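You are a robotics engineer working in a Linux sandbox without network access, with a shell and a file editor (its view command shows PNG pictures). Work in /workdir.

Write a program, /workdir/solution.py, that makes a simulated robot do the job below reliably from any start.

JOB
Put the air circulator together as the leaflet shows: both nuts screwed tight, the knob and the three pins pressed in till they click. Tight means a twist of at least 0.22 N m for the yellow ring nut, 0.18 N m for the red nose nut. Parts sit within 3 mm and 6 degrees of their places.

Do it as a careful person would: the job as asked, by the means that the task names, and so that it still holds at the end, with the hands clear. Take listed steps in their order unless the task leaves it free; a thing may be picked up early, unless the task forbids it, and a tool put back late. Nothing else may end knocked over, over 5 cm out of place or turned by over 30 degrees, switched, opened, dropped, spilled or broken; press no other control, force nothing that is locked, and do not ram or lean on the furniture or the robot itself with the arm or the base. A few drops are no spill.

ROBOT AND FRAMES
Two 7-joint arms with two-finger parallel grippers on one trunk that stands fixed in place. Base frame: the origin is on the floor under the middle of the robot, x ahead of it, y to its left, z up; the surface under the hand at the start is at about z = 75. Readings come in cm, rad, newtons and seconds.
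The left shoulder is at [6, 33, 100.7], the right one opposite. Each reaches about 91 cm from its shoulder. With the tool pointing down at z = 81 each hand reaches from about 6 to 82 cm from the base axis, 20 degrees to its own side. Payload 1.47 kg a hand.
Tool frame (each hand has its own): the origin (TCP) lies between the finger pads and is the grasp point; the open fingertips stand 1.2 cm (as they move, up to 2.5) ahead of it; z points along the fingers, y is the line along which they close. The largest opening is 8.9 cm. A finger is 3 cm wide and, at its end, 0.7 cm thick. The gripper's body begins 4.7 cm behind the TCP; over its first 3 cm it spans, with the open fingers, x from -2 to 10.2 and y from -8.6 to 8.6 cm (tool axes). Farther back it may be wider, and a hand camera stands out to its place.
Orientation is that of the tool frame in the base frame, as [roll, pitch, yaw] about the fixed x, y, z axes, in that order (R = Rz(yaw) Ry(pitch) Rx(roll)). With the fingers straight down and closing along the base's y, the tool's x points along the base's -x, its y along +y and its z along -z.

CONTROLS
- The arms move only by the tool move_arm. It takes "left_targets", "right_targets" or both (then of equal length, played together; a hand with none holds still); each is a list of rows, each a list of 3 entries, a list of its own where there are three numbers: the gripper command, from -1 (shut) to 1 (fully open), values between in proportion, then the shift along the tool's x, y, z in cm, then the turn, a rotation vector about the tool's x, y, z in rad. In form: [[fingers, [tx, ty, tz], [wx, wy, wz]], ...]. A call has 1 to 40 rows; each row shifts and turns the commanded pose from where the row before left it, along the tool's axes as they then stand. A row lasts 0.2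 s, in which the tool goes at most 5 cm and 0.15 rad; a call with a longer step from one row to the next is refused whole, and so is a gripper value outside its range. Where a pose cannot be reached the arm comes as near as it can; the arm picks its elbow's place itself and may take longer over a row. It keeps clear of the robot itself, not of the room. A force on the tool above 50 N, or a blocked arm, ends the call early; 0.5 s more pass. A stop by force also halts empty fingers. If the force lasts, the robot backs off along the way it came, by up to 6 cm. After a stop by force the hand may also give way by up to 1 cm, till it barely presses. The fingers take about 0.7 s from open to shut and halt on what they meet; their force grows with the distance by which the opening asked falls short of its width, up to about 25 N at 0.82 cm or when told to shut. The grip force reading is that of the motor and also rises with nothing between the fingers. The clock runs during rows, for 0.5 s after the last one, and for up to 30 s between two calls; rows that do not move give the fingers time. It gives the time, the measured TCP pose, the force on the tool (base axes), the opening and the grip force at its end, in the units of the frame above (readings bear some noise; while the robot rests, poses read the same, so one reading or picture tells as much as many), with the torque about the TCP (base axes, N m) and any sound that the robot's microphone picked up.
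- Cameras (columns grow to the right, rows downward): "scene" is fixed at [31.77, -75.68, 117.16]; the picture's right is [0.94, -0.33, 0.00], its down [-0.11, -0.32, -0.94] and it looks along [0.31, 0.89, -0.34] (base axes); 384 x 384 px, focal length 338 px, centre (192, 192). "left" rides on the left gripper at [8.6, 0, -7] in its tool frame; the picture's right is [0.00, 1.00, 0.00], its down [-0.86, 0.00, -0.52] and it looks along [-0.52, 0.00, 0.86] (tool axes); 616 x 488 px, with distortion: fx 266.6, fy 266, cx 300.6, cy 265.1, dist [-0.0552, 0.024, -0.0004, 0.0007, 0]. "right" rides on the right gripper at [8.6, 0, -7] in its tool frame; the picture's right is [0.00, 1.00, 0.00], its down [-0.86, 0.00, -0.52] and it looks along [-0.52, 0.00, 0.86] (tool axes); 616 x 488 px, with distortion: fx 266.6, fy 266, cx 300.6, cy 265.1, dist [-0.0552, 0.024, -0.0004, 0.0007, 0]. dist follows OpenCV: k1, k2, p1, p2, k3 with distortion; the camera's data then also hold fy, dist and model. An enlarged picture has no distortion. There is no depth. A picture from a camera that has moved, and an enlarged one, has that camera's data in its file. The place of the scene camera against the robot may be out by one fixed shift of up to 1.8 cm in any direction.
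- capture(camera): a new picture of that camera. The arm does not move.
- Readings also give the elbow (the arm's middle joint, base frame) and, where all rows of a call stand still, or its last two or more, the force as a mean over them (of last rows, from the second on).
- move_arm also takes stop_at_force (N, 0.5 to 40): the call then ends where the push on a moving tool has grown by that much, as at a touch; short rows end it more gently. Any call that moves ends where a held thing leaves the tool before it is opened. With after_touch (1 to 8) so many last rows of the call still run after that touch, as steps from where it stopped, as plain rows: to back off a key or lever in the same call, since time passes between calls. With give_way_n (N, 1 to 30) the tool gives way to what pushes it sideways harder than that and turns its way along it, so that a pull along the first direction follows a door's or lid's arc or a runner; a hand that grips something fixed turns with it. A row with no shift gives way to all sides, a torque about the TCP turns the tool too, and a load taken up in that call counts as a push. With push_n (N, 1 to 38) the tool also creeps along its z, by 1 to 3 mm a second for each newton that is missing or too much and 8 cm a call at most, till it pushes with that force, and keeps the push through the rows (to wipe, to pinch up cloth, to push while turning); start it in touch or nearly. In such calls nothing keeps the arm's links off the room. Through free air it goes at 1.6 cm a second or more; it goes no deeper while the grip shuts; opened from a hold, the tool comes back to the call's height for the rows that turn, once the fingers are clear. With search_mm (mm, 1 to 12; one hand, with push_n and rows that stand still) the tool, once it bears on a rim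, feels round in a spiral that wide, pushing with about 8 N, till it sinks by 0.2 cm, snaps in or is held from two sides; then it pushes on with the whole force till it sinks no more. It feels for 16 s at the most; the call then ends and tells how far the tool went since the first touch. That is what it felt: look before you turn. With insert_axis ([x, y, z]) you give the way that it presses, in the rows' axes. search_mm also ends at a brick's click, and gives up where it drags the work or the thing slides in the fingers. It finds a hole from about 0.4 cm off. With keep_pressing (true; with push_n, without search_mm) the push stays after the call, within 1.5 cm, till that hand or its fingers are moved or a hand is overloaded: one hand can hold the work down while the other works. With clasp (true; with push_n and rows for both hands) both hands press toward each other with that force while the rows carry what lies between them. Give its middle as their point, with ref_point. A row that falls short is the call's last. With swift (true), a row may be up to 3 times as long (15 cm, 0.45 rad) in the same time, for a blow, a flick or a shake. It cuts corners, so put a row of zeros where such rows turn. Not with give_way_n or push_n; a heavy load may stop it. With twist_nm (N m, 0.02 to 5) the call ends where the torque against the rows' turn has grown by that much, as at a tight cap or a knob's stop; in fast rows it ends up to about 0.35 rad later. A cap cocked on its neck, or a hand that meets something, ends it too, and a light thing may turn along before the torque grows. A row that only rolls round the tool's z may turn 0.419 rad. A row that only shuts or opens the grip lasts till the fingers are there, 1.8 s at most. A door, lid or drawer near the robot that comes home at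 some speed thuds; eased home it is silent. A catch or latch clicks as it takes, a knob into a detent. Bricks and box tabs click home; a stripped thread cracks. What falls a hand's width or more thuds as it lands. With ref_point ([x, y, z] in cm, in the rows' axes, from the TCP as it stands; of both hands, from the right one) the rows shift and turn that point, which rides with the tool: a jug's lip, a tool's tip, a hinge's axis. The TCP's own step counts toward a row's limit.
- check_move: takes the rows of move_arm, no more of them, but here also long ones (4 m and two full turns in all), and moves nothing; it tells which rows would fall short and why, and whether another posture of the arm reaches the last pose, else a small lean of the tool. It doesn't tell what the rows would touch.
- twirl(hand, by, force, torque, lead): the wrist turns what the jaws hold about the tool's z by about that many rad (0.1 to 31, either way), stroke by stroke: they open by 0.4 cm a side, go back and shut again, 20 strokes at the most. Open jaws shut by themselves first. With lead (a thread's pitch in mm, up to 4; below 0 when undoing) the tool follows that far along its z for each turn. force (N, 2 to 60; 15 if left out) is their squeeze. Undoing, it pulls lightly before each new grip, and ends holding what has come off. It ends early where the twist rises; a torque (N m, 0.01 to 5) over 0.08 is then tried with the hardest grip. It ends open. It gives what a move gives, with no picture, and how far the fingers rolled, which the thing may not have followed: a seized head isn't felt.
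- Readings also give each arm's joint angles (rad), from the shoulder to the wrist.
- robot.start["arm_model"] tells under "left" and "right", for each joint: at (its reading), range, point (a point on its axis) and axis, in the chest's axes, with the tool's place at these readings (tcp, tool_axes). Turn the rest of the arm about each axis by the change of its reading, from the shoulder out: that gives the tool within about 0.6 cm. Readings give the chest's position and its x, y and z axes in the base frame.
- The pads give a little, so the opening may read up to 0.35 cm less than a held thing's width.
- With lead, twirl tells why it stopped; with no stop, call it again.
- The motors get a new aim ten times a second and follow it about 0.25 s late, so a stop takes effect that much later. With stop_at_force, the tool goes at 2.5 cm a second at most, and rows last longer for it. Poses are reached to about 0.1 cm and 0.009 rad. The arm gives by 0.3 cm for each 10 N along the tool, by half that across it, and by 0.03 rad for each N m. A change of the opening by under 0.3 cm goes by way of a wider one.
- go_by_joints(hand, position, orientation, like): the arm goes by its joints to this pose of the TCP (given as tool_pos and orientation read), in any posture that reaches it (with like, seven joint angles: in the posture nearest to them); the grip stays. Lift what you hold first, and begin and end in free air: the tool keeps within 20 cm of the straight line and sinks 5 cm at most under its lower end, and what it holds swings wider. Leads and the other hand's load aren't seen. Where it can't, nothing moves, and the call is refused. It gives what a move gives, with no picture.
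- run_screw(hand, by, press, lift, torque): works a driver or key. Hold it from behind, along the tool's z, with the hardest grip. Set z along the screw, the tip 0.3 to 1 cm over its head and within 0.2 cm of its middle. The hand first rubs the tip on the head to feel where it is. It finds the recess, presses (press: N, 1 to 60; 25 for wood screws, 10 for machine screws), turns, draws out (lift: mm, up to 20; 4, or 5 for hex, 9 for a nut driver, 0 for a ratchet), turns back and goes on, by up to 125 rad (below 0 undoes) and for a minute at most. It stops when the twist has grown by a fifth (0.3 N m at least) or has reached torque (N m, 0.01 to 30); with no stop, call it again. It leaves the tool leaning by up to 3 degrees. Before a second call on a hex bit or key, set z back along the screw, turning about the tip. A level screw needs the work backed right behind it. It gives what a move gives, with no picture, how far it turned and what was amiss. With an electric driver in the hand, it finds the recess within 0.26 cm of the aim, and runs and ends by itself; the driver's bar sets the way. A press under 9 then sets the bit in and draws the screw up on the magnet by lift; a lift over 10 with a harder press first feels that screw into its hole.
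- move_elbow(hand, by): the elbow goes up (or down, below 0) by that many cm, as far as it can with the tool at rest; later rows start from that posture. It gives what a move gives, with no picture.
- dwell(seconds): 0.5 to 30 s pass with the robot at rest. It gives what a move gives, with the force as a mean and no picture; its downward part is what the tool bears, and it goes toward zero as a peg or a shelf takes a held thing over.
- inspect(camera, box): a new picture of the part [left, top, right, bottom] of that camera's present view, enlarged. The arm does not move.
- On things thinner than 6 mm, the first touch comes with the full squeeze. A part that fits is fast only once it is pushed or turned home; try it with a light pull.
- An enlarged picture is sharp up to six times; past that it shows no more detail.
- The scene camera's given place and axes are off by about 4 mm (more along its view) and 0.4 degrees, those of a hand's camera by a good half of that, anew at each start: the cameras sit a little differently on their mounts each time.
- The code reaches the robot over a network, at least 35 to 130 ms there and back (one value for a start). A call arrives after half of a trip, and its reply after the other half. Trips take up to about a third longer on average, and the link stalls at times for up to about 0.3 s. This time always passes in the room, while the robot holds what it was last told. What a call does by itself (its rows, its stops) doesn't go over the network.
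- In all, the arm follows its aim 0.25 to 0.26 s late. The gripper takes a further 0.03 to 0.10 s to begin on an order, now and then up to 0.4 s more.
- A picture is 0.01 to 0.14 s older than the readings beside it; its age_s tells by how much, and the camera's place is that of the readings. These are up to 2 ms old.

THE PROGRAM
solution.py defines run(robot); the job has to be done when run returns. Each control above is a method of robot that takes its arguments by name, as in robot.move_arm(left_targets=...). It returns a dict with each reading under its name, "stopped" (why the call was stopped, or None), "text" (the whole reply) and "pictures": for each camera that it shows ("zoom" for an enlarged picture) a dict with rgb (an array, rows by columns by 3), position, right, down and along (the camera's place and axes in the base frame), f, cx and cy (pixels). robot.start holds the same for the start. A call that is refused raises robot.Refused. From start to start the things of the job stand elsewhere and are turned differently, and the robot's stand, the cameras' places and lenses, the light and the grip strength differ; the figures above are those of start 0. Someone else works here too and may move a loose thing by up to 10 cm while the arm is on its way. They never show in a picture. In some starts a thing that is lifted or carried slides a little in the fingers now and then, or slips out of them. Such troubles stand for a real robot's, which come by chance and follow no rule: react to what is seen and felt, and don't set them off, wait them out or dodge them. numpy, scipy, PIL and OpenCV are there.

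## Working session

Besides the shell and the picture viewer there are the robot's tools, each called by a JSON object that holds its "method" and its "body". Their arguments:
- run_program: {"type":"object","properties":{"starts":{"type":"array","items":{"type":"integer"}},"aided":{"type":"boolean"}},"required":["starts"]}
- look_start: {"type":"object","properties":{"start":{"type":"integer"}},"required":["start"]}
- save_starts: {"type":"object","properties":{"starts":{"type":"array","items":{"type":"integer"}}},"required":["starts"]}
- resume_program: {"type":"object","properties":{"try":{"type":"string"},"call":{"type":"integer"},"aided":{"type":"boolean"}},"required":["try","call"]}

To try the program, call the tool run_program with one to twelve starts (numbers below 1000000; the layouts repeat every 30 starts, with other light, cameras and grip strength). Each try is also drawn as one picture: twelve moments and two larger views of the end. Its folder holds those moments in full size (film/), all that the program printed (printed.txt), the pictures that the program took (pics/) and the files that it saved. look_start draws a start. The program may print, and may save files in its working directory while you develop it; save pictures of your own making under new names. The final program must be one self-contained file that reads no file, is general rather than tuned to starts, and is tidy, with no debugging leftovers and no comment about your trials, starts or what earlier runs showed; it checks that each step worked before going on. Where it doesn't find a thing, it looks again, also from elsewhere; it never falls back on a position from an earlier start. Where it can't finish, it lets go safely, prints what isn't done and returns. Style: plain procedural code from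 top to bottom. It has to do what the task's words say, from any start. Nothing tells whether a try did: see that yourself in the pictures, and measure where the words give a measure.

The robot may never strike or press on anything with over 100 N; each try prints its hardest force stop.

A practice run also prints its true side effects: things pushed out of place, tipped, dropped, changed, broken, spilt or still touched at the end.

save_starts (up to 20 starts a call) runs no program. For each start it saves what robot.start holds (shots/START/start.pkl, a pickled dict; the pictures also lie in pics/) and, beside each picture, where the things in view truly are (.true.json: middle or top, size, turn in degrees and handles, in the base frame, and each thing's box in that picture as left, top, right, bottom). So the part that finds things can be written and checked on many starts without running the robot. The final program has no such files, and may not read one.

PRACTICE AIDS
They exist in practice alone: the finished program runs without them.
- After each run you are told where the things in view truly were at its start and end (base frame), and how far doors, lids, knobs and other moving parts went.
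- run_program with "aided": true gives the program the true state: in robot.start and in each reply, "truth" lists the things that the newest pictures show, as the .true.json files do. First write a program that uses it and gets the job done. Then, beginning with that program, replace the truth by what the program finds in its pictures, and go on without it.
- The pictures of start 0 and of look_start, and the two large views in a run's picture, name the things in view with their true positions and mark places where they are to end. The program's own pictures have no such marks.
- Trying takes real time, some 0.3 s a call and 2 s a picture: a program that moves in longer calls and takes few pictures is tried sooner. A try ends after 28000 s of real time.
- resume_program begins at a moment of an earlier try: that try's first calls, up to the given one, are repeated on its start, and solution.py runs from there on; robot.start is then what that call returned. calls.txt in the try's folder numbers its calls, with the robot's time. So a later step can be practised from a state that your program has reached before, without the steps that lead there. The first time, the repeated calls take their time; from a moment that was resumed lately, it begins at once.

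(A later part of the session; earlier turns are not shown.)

View /workdir/runs/035_start96/film.png

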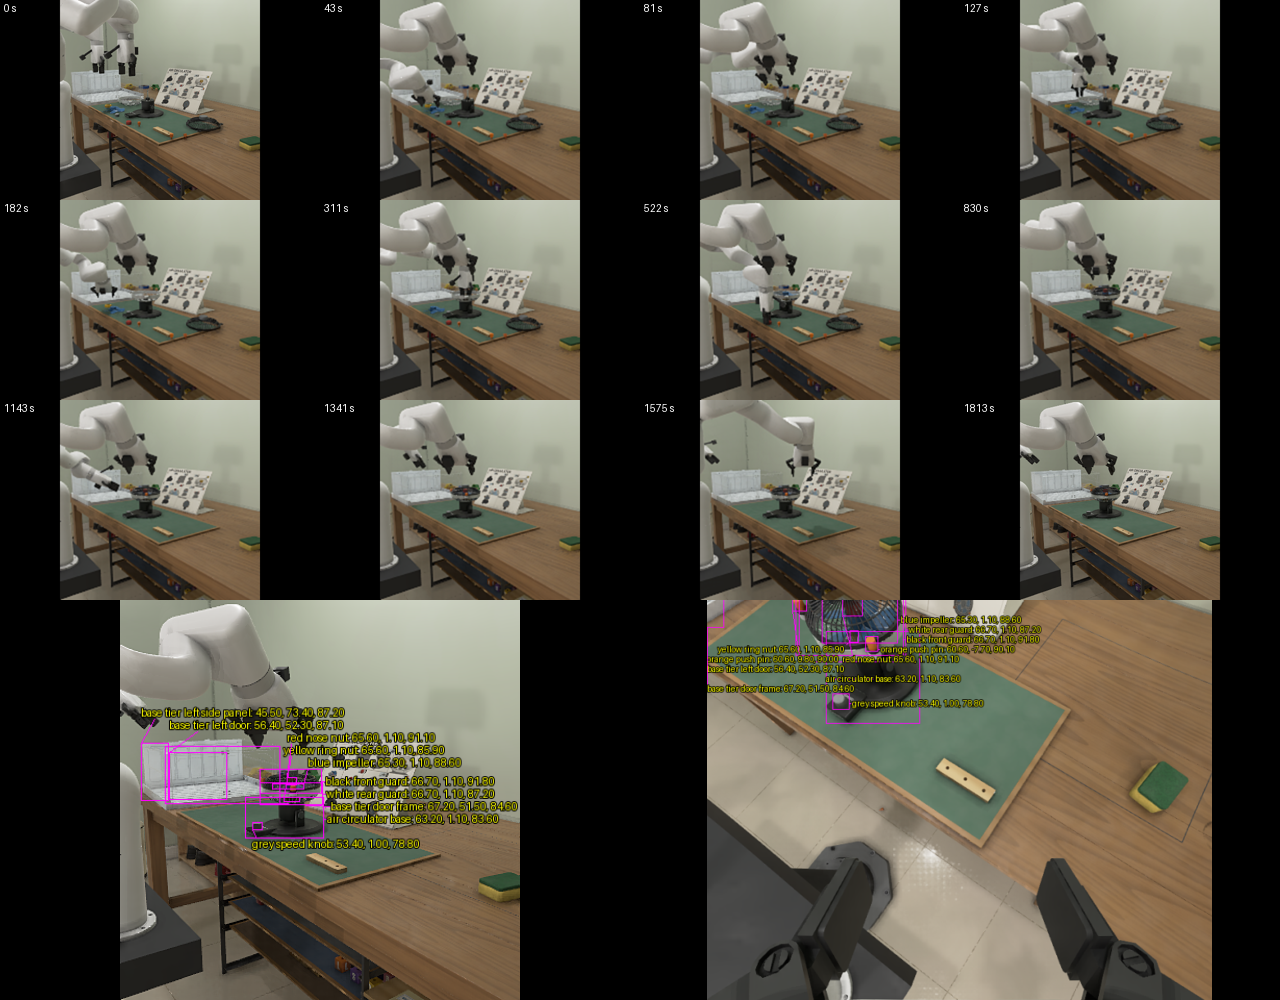

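```bash
cd /workdir; ls dev runs | head -150; wc -l dev/main.py
```

```text
dev:
__pycache__
build.sh
cal.py
data.py
data2.py
dbg.py
find1.py
fit0.py
fit1.py
fits.py
hook_drop.py
hook_drop2.py
hook_drop3.py
hook_flip.py
hook_flip2.py
hook_flip3.py
lg
lib0.py
main.py
main_022.py
main_025.py
main_027.py
main_029.py
main_030.py
main_031.py
meas.py
models.py
mont.py
offline.py
plantest.py
refit.py
show.py
sm
stats.py
t1.py
t2.py
t3.py
tune.py

runs:
002_start0
003_start0
004_start0
005_start0
006_start0
007_start0
008_start0
009_start0
010_start0
010_start1
010_start2
010_start3
010_start4
010_start5
011_start0
012_start0
013_start0
014_start0
015_start0
016_start0
016_start1
016_start16
016_start2
017_start1
017_start12
017_start6
017_start9
018_start0
018_start13
018_start14
018_start7
019_start0
019_start12
020_start0
020_start13
020_start16
020_start7
021_start1
021_start12
021_start16
021_start6
022_start11
022_start14
022_start18
022_start2
022_start3
022_start4
022_start8
022_start9
023_start9
024_start40
025_start40
026_start10
026_start14
026_start15
026_start17
026_start19
026_start5
026_start9
027_start10
027_start14
027_start30
027_start31
027_start32
027_start33
027_start34
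027_start36
028_start14
029_start10
029_start14
029_start35
029_start37
029_start38
029_start39
029_start41
029_start42
029_start43
029_start44
029_start45
029_start46
030_start60
030_start61
030_start62
030_start63
030_start64
030_start65
030_start66
030_start67
030_start68
030_start69
030_start70
030_start71
031_start35
031_start47
031_start48
031_start49
031_start60
031_start61
031_start64
031_start65
031_start68
031_start72
031_start73
031_start75
032_start48
033_start48
034_start61
035_start74
035_start76
1436 dev/main.py
```

```bash
cd /workdir; sed -n 1,420p dev/main.py
```

```text
"""Puts the air circulator together in the order of its leaflet.

The hand cameras chart the table by colour; wire models fitted to the edges in close pictures then give each pose.
For every part a hand and a grip are chosen that suit both the place where it lies and its seat. The part is measured
again in the hand, fitted by touch, and looked at once it is let go.

Lengths are in cm. A pose is a pair (position, rotation matrix). A part has its origin in the middle of its foot and
its z along its axis; a guard has an ear on its x. The base has its origin under the shaft and its knob towards -x.
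"""
import cv2
import numpy as np
from numpy.linalg import norm
from scipy.linalg import block_diag
from scipy.ndimage import gaussian_filter
from scipy.spatial.transform import Rotation

SIDES = {'left': 1, 'right': -1}
ZERO = np.zeros(3)
UP = np.array([0., 0., 1.])
UPRIGHT = np.eye(3)
FLIP = np.diag([1., -1., -1.])
BOARD_THICKNESS = 0.9
EARS = [10.07 * np.array([np.cos(a), np.sin(a), 0]) for a in np.radians([120, 0, -120])]
STEM = np.array([-12.17, 0, 0])

# size, height: bounding cylinder. width, band: thickness and heights of what the fingers take, rim: its distance from
# the axis. floors: heights for the fingertips. seat: height of the foot over what carries it. entry, hover: heights
# over the seat of the first contact and of free air. push, searches: force (N) and search widths (mm) of the presses
# that help it home. slack: how high over the seat it may seem to stop. thread, twist: way down and final twist (N m)
# of a nut.
PARTS = {
    'knob': dict(size=1.4, height=1.75, width=2.7, band=(0, 1.5), floors=(0.3, 0.6),
                 seat=2.0, entry=1.15, hover=2.8, push=24, searches=[4], slack=0.6, snaps=True),
    'rear guard': dict(size=11.3, height=4.55, width=0.45, band=(3.2, 4.55), floors=(3.3,), rim=8.82,
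                       seat=9.0, entry=1.6, hover=8.2, searches=[], slack=0.48),
    'ring nut': dict(size=2.3, height=1.4, width=4.45, band=(0, 1.35), floors=(0.2,),
                     seat=10.0, entry=0.6, hover=7.2, push=8, searches=[4], slack=0.3, thread=0.7, twist=0.33),
    'impeller': dict(size=7.6, height=2.95, width=3.65, band=(1.5, 2.95), floors=(1.75,),
                     seat=11.2, entry=4.3, hover=6.0, push=8, searches=[0, 4], slack=0.3),
    'nose nut': dict(size=1.5, height=1.9, width=2.9, band=(0, 1.45), floors=(0.3, 0.6),
                     seat=14.9, entry=0.6, hover=2.3, push=8, searches=[4], slack=0.3, thread=0.7, twist=0.3),
    'front guard': dict(size=11.3, height=5.45, width=4.35, band=(3.9, 5.35), floors=(4.1,),
                        seat=4.2, entry=0.4, hover=2.5, push=8, searches=[4], slack=0.3),
    'pin': dict(size=0.8, height=2.6, width=1.58, band=(1.06, 2.45), floors=(0.2, 0.7, 1.25, 1.6),
                seat=-0.42, entry=1.15, hover=3.0, push=18, searches=[4], slack=0.6, snaps=True),
}
STEPS = [(name, 0) for name in PARTS] + [('pin', 1), ('pin', 2)]
GUARDS = ('rear guard', 'front guard')

# The small parts, with their colours (the knob is merely bright) and the leans in which they may be put down.
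SMALL = {'knob': (None, (0.5, np.pi / 2, np.pi)), 'ring nut': ('yellow', (0.5, np.pi / 2, np.pi)),
         'nose nut': ('red', (0.5, np.pi / 2, np.pi)), 'pin': ('orange', (np.pi / 2, 2.1, np.pi))}

# What the hands must miss on the fan, as upright tubes: x, y, inner radius, outer radius, top.
TUBES = {
    'base': [(0, 0, 0, r, z) for r, z in ((10, 0.8), (8.3, 1.6), (4.2, 9.4), (1.2, 11.2), (0.35, 15.5))]
            + [(0, -5, 0, 2.2, 8), (0, 5, 0, 2.2, 8), (-11.7, 0, 0, 3.2, 2), (-13.6, -1.95, 0, 1.5, 2),
               (-13.6, 1.95, 0, 1.5, 2), (STEM[0], 0, 0, 0.3, 3.15)],
    'knob': [(0, 0, 0, 1.4, 1.75)],
    'rear guard': [(0, 0, 6, 9.05, 4.55)] + [(x, y, 0, 1.2, 4.55) for x, y, _ in EARS],
    'ring nut': [(0, 0, 0, 2.3, 1.4)],
    'impeller': [(0, 0, 0, 7.6, 1.6), (0, 0, 0, 1.9, 3)],
    'nose nut': [(0, 0, 0, 1.5, 1.9)],
    'front guard': [(0, 0, 0, r, z) for r, z in ((9.05, 1.15), (8.8, 1.7), (8.4, 2.3), (7.8, 3), (7.1, 4), (2.2, 5.5))]
                   + [(x, y, 0, 1.15, 0.72) for x, y, _ in EARS],
    'pin': [(0, 0, 0, 0.8, 2.6)],
}

# Tones (log red/green, log blue/green, brightness) relative to the green of the board.
COLOURS = {
    'green': [(0, 0, 0), (0, 0, -0.2)],
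    'wood': [(0.44, -0.16, 0.02), (0.41, -0.14, 0.09), (0.47, -0.2, -0.15)],
    'rack': [(0.35, -0.16, 0.19)],
    'floor': [(0.27, 0.03, 0.15)],
    'pale': [(0.2, 0.14, 0.27), (0.2, 0.14, 0.1)],
    'black': [(0.2, 0.13, -0.12), (0.19, 0.12, -0.45)],
    'blue': [(-0.17, 0.41, 0.06), (0.05, 0.31, 0.19), (-0.17, 0.41, -0.2)],
    'red': [(0.94, 0, -0.15), (0.78, 0.08, 0.09), (0.58, 0.12, 0.2), (0.7, -0.02, 0)],
    'orange': [(0.72, -0.6, -0.1), (0.66, -0.43, 0.04), (0.58, -0.25, 0.13)],
    'yellow': [(0.4, -0.77, 0), (0.38, -0.52, 0.15), (0.32, -0.36, 0.24)],
}
CELL = 0.25
GRID = np.stack(np.meshgrid(np.arange(25, 110, CELL), np.arange(-80, 80, CELL), indexing='ij'), -1)
SCAN = np.linspace(-1, 1, 41)
SPINS = np.radians(np.arange(0, 360, 15))
AIM_ERROR = 0.08
LONGEST_STRETCH = 64.3
UPRIGHT_REACH = 68
ATTEMPTS = 14

# Poses of the left hand as x, y, z, azimuth, lean; the right hand mirrors them.
REST = (36, 42, 108, -0.6, 0.8)
REST_POSTURE = [-0.1, -1.05, -0.5, 2.65, 0.3, 1.0, -1.1]
SURVEY = [(50, 32, 105, 0, 0.56), (48, 8, 104, -0.1, 0.8)]
SECOND_SURVEY = [(60, 24, 104, -1.05, 0.52), (52, 4, 104, 0.87, 0.44)]

world = {}


# ---------------------------------------------------------------- geometry

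def unit(v):
    return v / (norm(v, axis=-1, keepdims=True) + 1e-9)


def turn(v):
    v = np.asarray(v, float)
    return Rotation.from_rotvec(v.reshape(-1, 3)).as_matrix().reshape(v.shape + (3,))


def yawed(angle):
    return turn(np.multiply.outer(angle, UP))


def rotvec(R):
    return Rotation.from_matrix(R).as_rotvec()


def wrap(angle):
    return (angle + np.pi) % (2 * np.pi) - np.pi


def tilt(R):
    return np.arccos(np.clip(R[2, 2], -1, 1))


def heading(R):
    return np.arctan2(R[1, 0], R[0, 0])


def leaning(azimuth, lean):
    """Tool orientation with the camera towards the azimuth and the fingers leaning that way from straight down."""
    return yawed(azimuth) @ turn(np.multiply.outer(lean, [0, -1, 0])) @ FLIP


def carry(pose, point):
    return pose[0] + (pose[1] @ np.asarray(point, float)[..., None])[..., 0]


def compose(a, b):
    return carry(a, b[0]), a[1] @ b[1]


def inverse(pose):
    return -pose[1].T @ pose[0], pose[1].T


def raised(pose, by):
    return pose[0] + by * UP, pose[1]


def cell(points):
    index = np.round((np.asarray(points)[..., :2] - GRID[0, 0]) / CELL).astype(int)
    return tuple(np.clip(index[..., k], 0, GRID.shape[k] - 1) for k in (0, 1))


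# ---------------------------------------------------------------- wire models: rows of a point and its tangent

def line(a, b, count):
    a, b = np.array(a, float), np.array(b, float)
    return np.c_[np.linspace(a, b, count), np.tile(unit(b - a), (count, 1))]


def circle(radius, z, count, x=0, y=0):
    a = np.arange(count) * 2 * np.pi / count
    return np.c_[x + radius * np.cos(a), y + radius * np.sin(a), 0 * a + z, -np.sin(a), np.cos(a), 0 * a]


def ear_circles(radius, z, count):
    return [circle(radius, z, count, x, y) for x, y, _ in EARS]


def mouth(outer, inner):
    return [circle(outer, 0, 42), circle(inner, outer - inner, 18)]


def lathe(*profile):
    return np.vstack([circle(radius, z, 48)[:, :3] for radius, z in profile])


FINGER = np.vstack([line([1.1, 4.44, 1.13], [-1.1, 4.45, 1.13], 14), line([-1.3, 4.37, 0.93], [-1.3, 4.36, -2.07], 14),
                    line([1.52, 4.69, 1.03], [1.52, 5.04, 1.03], 10), line([1.45, 5.2, 0.93], [1.45, 5.2, 0.23], 6),
                    line([1, 5.6, -0.07], [1, 5.64, -2.07], 14)])
REAR_HUB = [circle(1.44, 0.28, 30), circle(2.99, 0.28, 40), circle(4.21, 0.28, 30)]
FRONT_HUB = lathe((2.19, 3.9), (2.19, 5.39)), 50
IMPELLER_HUB = [circle(1.89, 2.92, 60), circle(0.4, 2.95, 30)]
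REAR_EARS = ear_circles(1.16, 4.54, 20) + ear_circles(0.33, 4.54, 12)
FRONT_EARS = ear_circles(1.12, 0.72, 20) + ear_circles(0.44, 0.72, 12)
TO_CAMERA = turn([0, -0.547, 0]) @ FLIP
TONGUE = np.array([(x, side * y, z) for side in (-1, 1) for x, y, z in (
    (-14.8, 2.9, 0.1), (-14.55, 3.14, 0.1), (-9.5, 3.14, 0.1), (-14.8, 2.9, 1.7), (-14.55, 3.14, 1.7),
    (-9.5, 3.14, 1.7), (-14.55, 2.9, 1.95), (-9.5, 2.9, 1.95))])

# lines, under: edges seen from above and from below. solids: convex bodies, the nearest first, with the number of
# points on each outline.
MODELS = {
    'fingers': dict(middle=0, lines=[FINGER * [1, side, 1, 1, side, 1] @ block_diag(TO_CAMERA, TO_CAMERA)
                                     for side in (-1, 1)]),
    'base': dict(middle=4, lines=[circle(4.1, 8.9, 40), circle(0.72, 11.2, 40)],
                 solids=[(TONGUE, 70), (lathe((9.98, 0.1), (9.98, 0.8)), 70)]),
    'collar': dict(middle=11.2, lines=[circle(0.7, 11.2, 60)]),
    'knob': dict(middle=0.9, lines=[circle(1.2, 1.72, 30)], under=mouth(0.49, 0.31),
                 solids=[(lathe((1.35, 0), (1.35, 1.5), (1.2, 1.72)), 70)]),
    'rear guard': dict(middle=2, lines=[circle(9.02, 4.55, 80), circle(8.62, 4.55, 40), *REAR_HUB, *REAR_EARS]),
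    'rear guard hub': dict(middle=0.28, lines=REAR_HUB),
    'rear guard ears': dict(middle=2, lines=REAR_EARS),
    'ring nut': dict(middle=0.7, lines=[circle(1.43, 1.39, 40)], under=mouth(1.55, 1.42),
                     solids=[(lathe((2.27, -0.05), (2.27, 1.33)), 70)]),
    'impeller': dict(middle=3, lines=IMPELLER_HUB),
    'impeller hub': dict(middle=3, lines=IMPELLER_HUB),
    'nose nut': dict(middle=1, lines=[circle(1.1, 1.88, 30)], under=mouth(0.56, 0.43),
                     solids=[(lathe((1.46, -0.05), (1.46, 1.4), (1.1, 1.88)), 70)]),
    'front guard': dict(middle=2, lines=[circle(7.03, 3.25, 30), *FRONT_EARS],
                        solids=[FRONT_HUB, (lathe((9.02, 0.4), (9.02, 1.1)), 80)]),
    'front guard hub': dict(middle=4.6, lines=[circle(2.15, 5.42, 30)], solids=[FRONT_HUB]),
    'front guard ears': dict(middle=2, lines=FRONT_EARS),
    'pin': dict(middle=1.85, lines=[circle(0.7, 2.57, 20)], under=[circle(0.17, 0, 24)],
                solids=[(lathe((0.78, 1.12), (0.78, 2.42), (0.7, 2.57)), 60),
                        (lathe((0.17, 0), (0.3, 0.4), (0.3, 1.05)), 30)]),
}
MODELS.update({name + ' foot': dict(middle=0, lines=[], under=MODELS[name]['under']) for name in SMALL})


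# ---------------------------------------------------------------- the robot and its shape

def call(control, **arguments):
    try:
        reply = getattr(world['robot'], control)(**arguments)
    except world['robot'].Refused as refusal:
        return {'stopped': f'refused: {refusal}'}
    if 'left_tool_pos' in reply:
        world['readings'] = reply
    world['clicks'] += 'heard: snap' in reply['text']
    return reply


def reading(hand, name):
    return np.array(world['readings'][f'{hand}_{name}'], float)


def tool(hand):
    return reading(hand, 'tool_pos'), Rotation.from_euler('xyz', reading(hand, 'orientation')).as_matrix()


def station(hand, x, y, z, azimuth, lean):
    return np.array([x, y * SIDES[hand], z], float), leaning(azimuth * SIDES[hand], lean)


def bearing(hand, points):
    way = points - world['shoulders'][hand]
    return np.arctan2(way[..., 1], way[..., 0])


def span(hand, points):
    return norm(points[..., :2] - world['shoulders'][hand][:2], axis=-1)


def nearest_hand(point):
    return min(SIDES, key=lambda hand: span(hand, point))


def stretch(hand, pose):
    """Distance from the shoulder to the wrist joint."""
    z = pose[1][..., 2]
    way = pose[0] - 24.7 * z - world['shoulders'][hand]
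    return np.hypot((way * z).sum(-1), norm(np.cross(way, z), axis=-1) - 7.6)


def swing_and_roll(hand, pose):
    """Splits an orientation into the swing of the fingers from straight down and the roll from the arm's bearing."""
    z = pose[1][..., 2]
    swing = unit(np.cross(z, UP)) * np.arccos(np.clip(-z[..., 2:], -1, 1))
    plumb = turn(-swing) @ pose[1]
    return swing, wrap(np.arctan2(plumb[..., 1, 0], plumb[..., 0, 0]) - bearing(hand, pose[0]))


def fingertip(width):
    """How far the fingertips stand ahead of the TCP at this opening."""
    return np.sqrt(5.5 ** 2 - (width / 2 - 0.9) ** 2) - 2.974


def knuckle(width):
    return np.array([0, 5.2 + 0.36 * width, 1.9 * fingertip(width) - 9])


def gripper(width, stroke=0):
    """Balls (x, y, z, radius) in the tool frame that cover the hand, also as it shuts by the stroke, and the wrist."""
    half, end = width / 2, fingertip(width)
    profile = [(0, 0), (0.7, 0), (0, 1), (1.2, 1.2), (1.2, 3), (-stroke / 2, end - fingertip(width - stroke))]
    side = [(x, half + y, end - back, 0) for x in np.linspace(-1.5, 1.5, 5) for y, back in profile]
    side += [(*point, 1.3) for point in np.linspace([0, half + 1.2, end - 4], knuckle(width) - [0, 0.7, 0], 3)]
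    side += [(0.4, 3, -7.3, 2.9), (0, 2, -12, 4.1)]
    middle = [(0.4, 0, -7.3, 2.9), (-4, 0, -9, 2.3), (-4, 0, -11, 2.3), (9.2, 0, -8.2, 2.8), (6, 0, -11, 2.2),
              (0, 0, -17, 5), (0, 0, -25, 6.5)]
    return np.vstack([side, np.array(side) * [1, -1, 1, 1], middle])


def arm(hand, poses, balls):
    """Middles and radii of the balls at each of the poses, with two more for the forearm."""
    p, R = poses
    wrist = p - 24.7 * R[..., 2]
    forearm = wrist[..., None, :] + unit(world['shoulders'][hand] - wrist)[..., None, :] * [[8], [18]]
    middles = p[..., None, :] + balls[:, :3] @ np.swapaxes(R, -1, -2)
    return np.concatenate([middles, forearm], -2).astype(np.float32), np.r_[balls[:, 3], 6.5, 6].astype(np.float32)


# ---------------------------------------------------------------- what stands in the way

def fan_tubes(base):
    for name, pose in [('base', (ZERO, UPRIGHT))] + world['fitted']:
        for x, y, inner, outer, top in TUBES[name]:
            x, y, top = carry(compose(base, pose), (x, y, top))
            yield x, y, inner, outer, top


def obstacles(points):
    """Yields for each obstacle its level distance from the points and the height of its top."""
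    tubes = [(p[0], p[1], 0, PARTS[name]['size'], p[2] + PARTS[name]['height']) for name, p in world['loose']]
    for x, y, inner, outer, top in np.float32(tubes + list(fan_tubes(world['base']))):
        r = np.hypot(points[..., 0] - x, points[..., 1] - y)
        yield np.maximum(np.maximum(inner - r, r - outer), 0), top
    cells = cell(points)
    for distance, height in world['areas']:
        yield distance[cells], world['level'] + height


def clearance(hand, poses, balls):
    """For each tool pose, a cost for what the arm comes near, and how far it has to rise to pass over everything."""
    points, radii = arm(hand, poses, balls)
    bottoms = points[..., 2] - radii
    cost, rise = 0, np.maximum(world['level'] + 6.5 - bottoms, 0).max(-1)
    for distance, top in obstacles(points):
        gap = (np.hypot(distance, np.maximum(points[..., 2] - top, 0)) - radii).min(-1)
        cost += np.where(gap > 0.08, 1.2 * np.exp(-abs(gap) / 0.6), np.inf)
        rise = np.maximum(rise, np.where(distance < radii + 2, top + 2 - bottoms, 0).max(-1))
    return cost, rise


def awkwardness(hand, poses, balls, lift=0):
    """A cost for each tool pose; infinite where the arm would touch something or can't reach it, also when lifted."""
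    longest = np.maximum(stretch(hand, poses), stretch(hand, raised(poses, lift)))
    roll = abs(swing_and_roll(hand, poses)[1])
    resting = station(next(other for other in SIDES if other != hand), *REST)[0]
    apart = np.minimum(*[norm(poses[0] - back * poses[1][..., 2] - resting, axis=-1) for back in (5, 22)])
    possible = (longest < LONGEST_STRETCH) & (stretch(hand, poses) > 24) & (roll < 2.5) & (apart > 20)
    possible &= poses[1][..., 2, 2] < -0.4
    cost = np.where(possible, 0.015 * np.maximum(longest - 57, 0) ** 2 + 0.08 * roll ** 2, np.inf)
    poses = poses[0][possible], poses[1][possible]
    nearness, rise = clearance(hand, poses, balls)
    cost[possible] += nearness + 2 * np.maximum(stretch(hand, raised(poses, rise[:, None])) - LONGEST_STRETCH, 0)
    return cost


# ---------------------------------------------------------------- moving

def play(hand, steps, **options):
    rows = [[world['fingers'][hand], np.asarray(shift).tolist(), np.asarray(spin).tolist()] for shift, spin in steps]
    return call('move_arm', **{hand + '_targets': rows}, **options)


def set_fingers(hand, width):
    world['fingers'][hand] = float(np.clip(width / 8.9 * 2 - 1, -1, 1))


def work_fingers(hand, width):
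    set_fingers(hand, width)
    play(hand, [(ZERO, ZERO)])


def holds(hand, width):
    return max(width - 0.45, 0.08) < reading(hand, 'grip_width') < width + 0.45


def glide(hand, poses, step=4., **options):
    """Moves the tool in straight lines through the poses; tells whether nothing stopped it."""
    p, R = tool(hand)
    steps = []
    for q, Q in poses:
        spin = rotvec(R.T @ Q)
        count = int(max(norm(q - p) / step, norm(spin) / 0.145)) + 1
        for _ in range(count):
            steps.append((R.T @ (q - p) / count, spin / count))
            R = R @ turn(spin / count)
        p = q
    return not any(play(hand, steps[first:first + 40], **options)['stopped'] for first in range(0, len(steps), 40))


def feel(hand, shift, force):
    """Moves slowly by the shift; tells whether the tool got there without meeting that force."""
    p, R = tool(hand)
    return glide(hand, [(p + shift, R)], step=0.4, stop_at_force=force)


def settle(hand, goal, point=ZERO, within=0.05):
    """Corrects the tool until this point of its frame is where the goal wants it."""
    for _ in range(7):
        miss = carry(goal, point) - carry(tool(hand), point)
        if norm(miss[:2]) < within and abs(miss[2]) < 0.12 and norm(rotvec(goal[1].T @ tool(hand)[1])) < 0.012:
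            return True
        if not glide(hand, [goal], step=0.5, stop_at_force=5):
            return False
    return norm(carry(goal, point) - carry(tool(hand), point)) < 0.3


def route(hand, goal, balls, start=None):
    """Poses from here, or from the start, to the goal: straight up, over everything in the way, and straight down."""
    here = start or tool(hand)
    (swing, roll), (last_swing, last_roll) = swing_and_roll(hand, here), swing_and_roll(hand, goal)
    wrist = roll if start else SIDES[hand] * reading(hand, 'joint angles')[6]
    roll = wrist + wrap(roll - wrist)
    turning = abs(last_roll - roll) + norm(last_swing - swing)
    if norm(goal[0][:2] - here[0][:2]) < 0.6 and turning < 0.06:
        return [goal]
    share = np.linspace(0, 1, int(max(norm(goal[0] - here[0]) / 3, turning / 0.12)) + 2)
    p = here[0] + np.outer(share, goal[0] - here[0])
    R = turn(swing + np.outer(share, last_swing - swing)) @ leaning(
        bearing(hand, p) + roll + share * (last_roll - roll), 0)
    for _ in range(3):
        excess = np.maximum(stretch(hand, (p, R)) - LONGEST_STRETCH, 0)[1:-1, None]
        p[1:-1, :2] += excess * unit(world['shoulders'][hand][:2] - p[1:-1, :2])
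```

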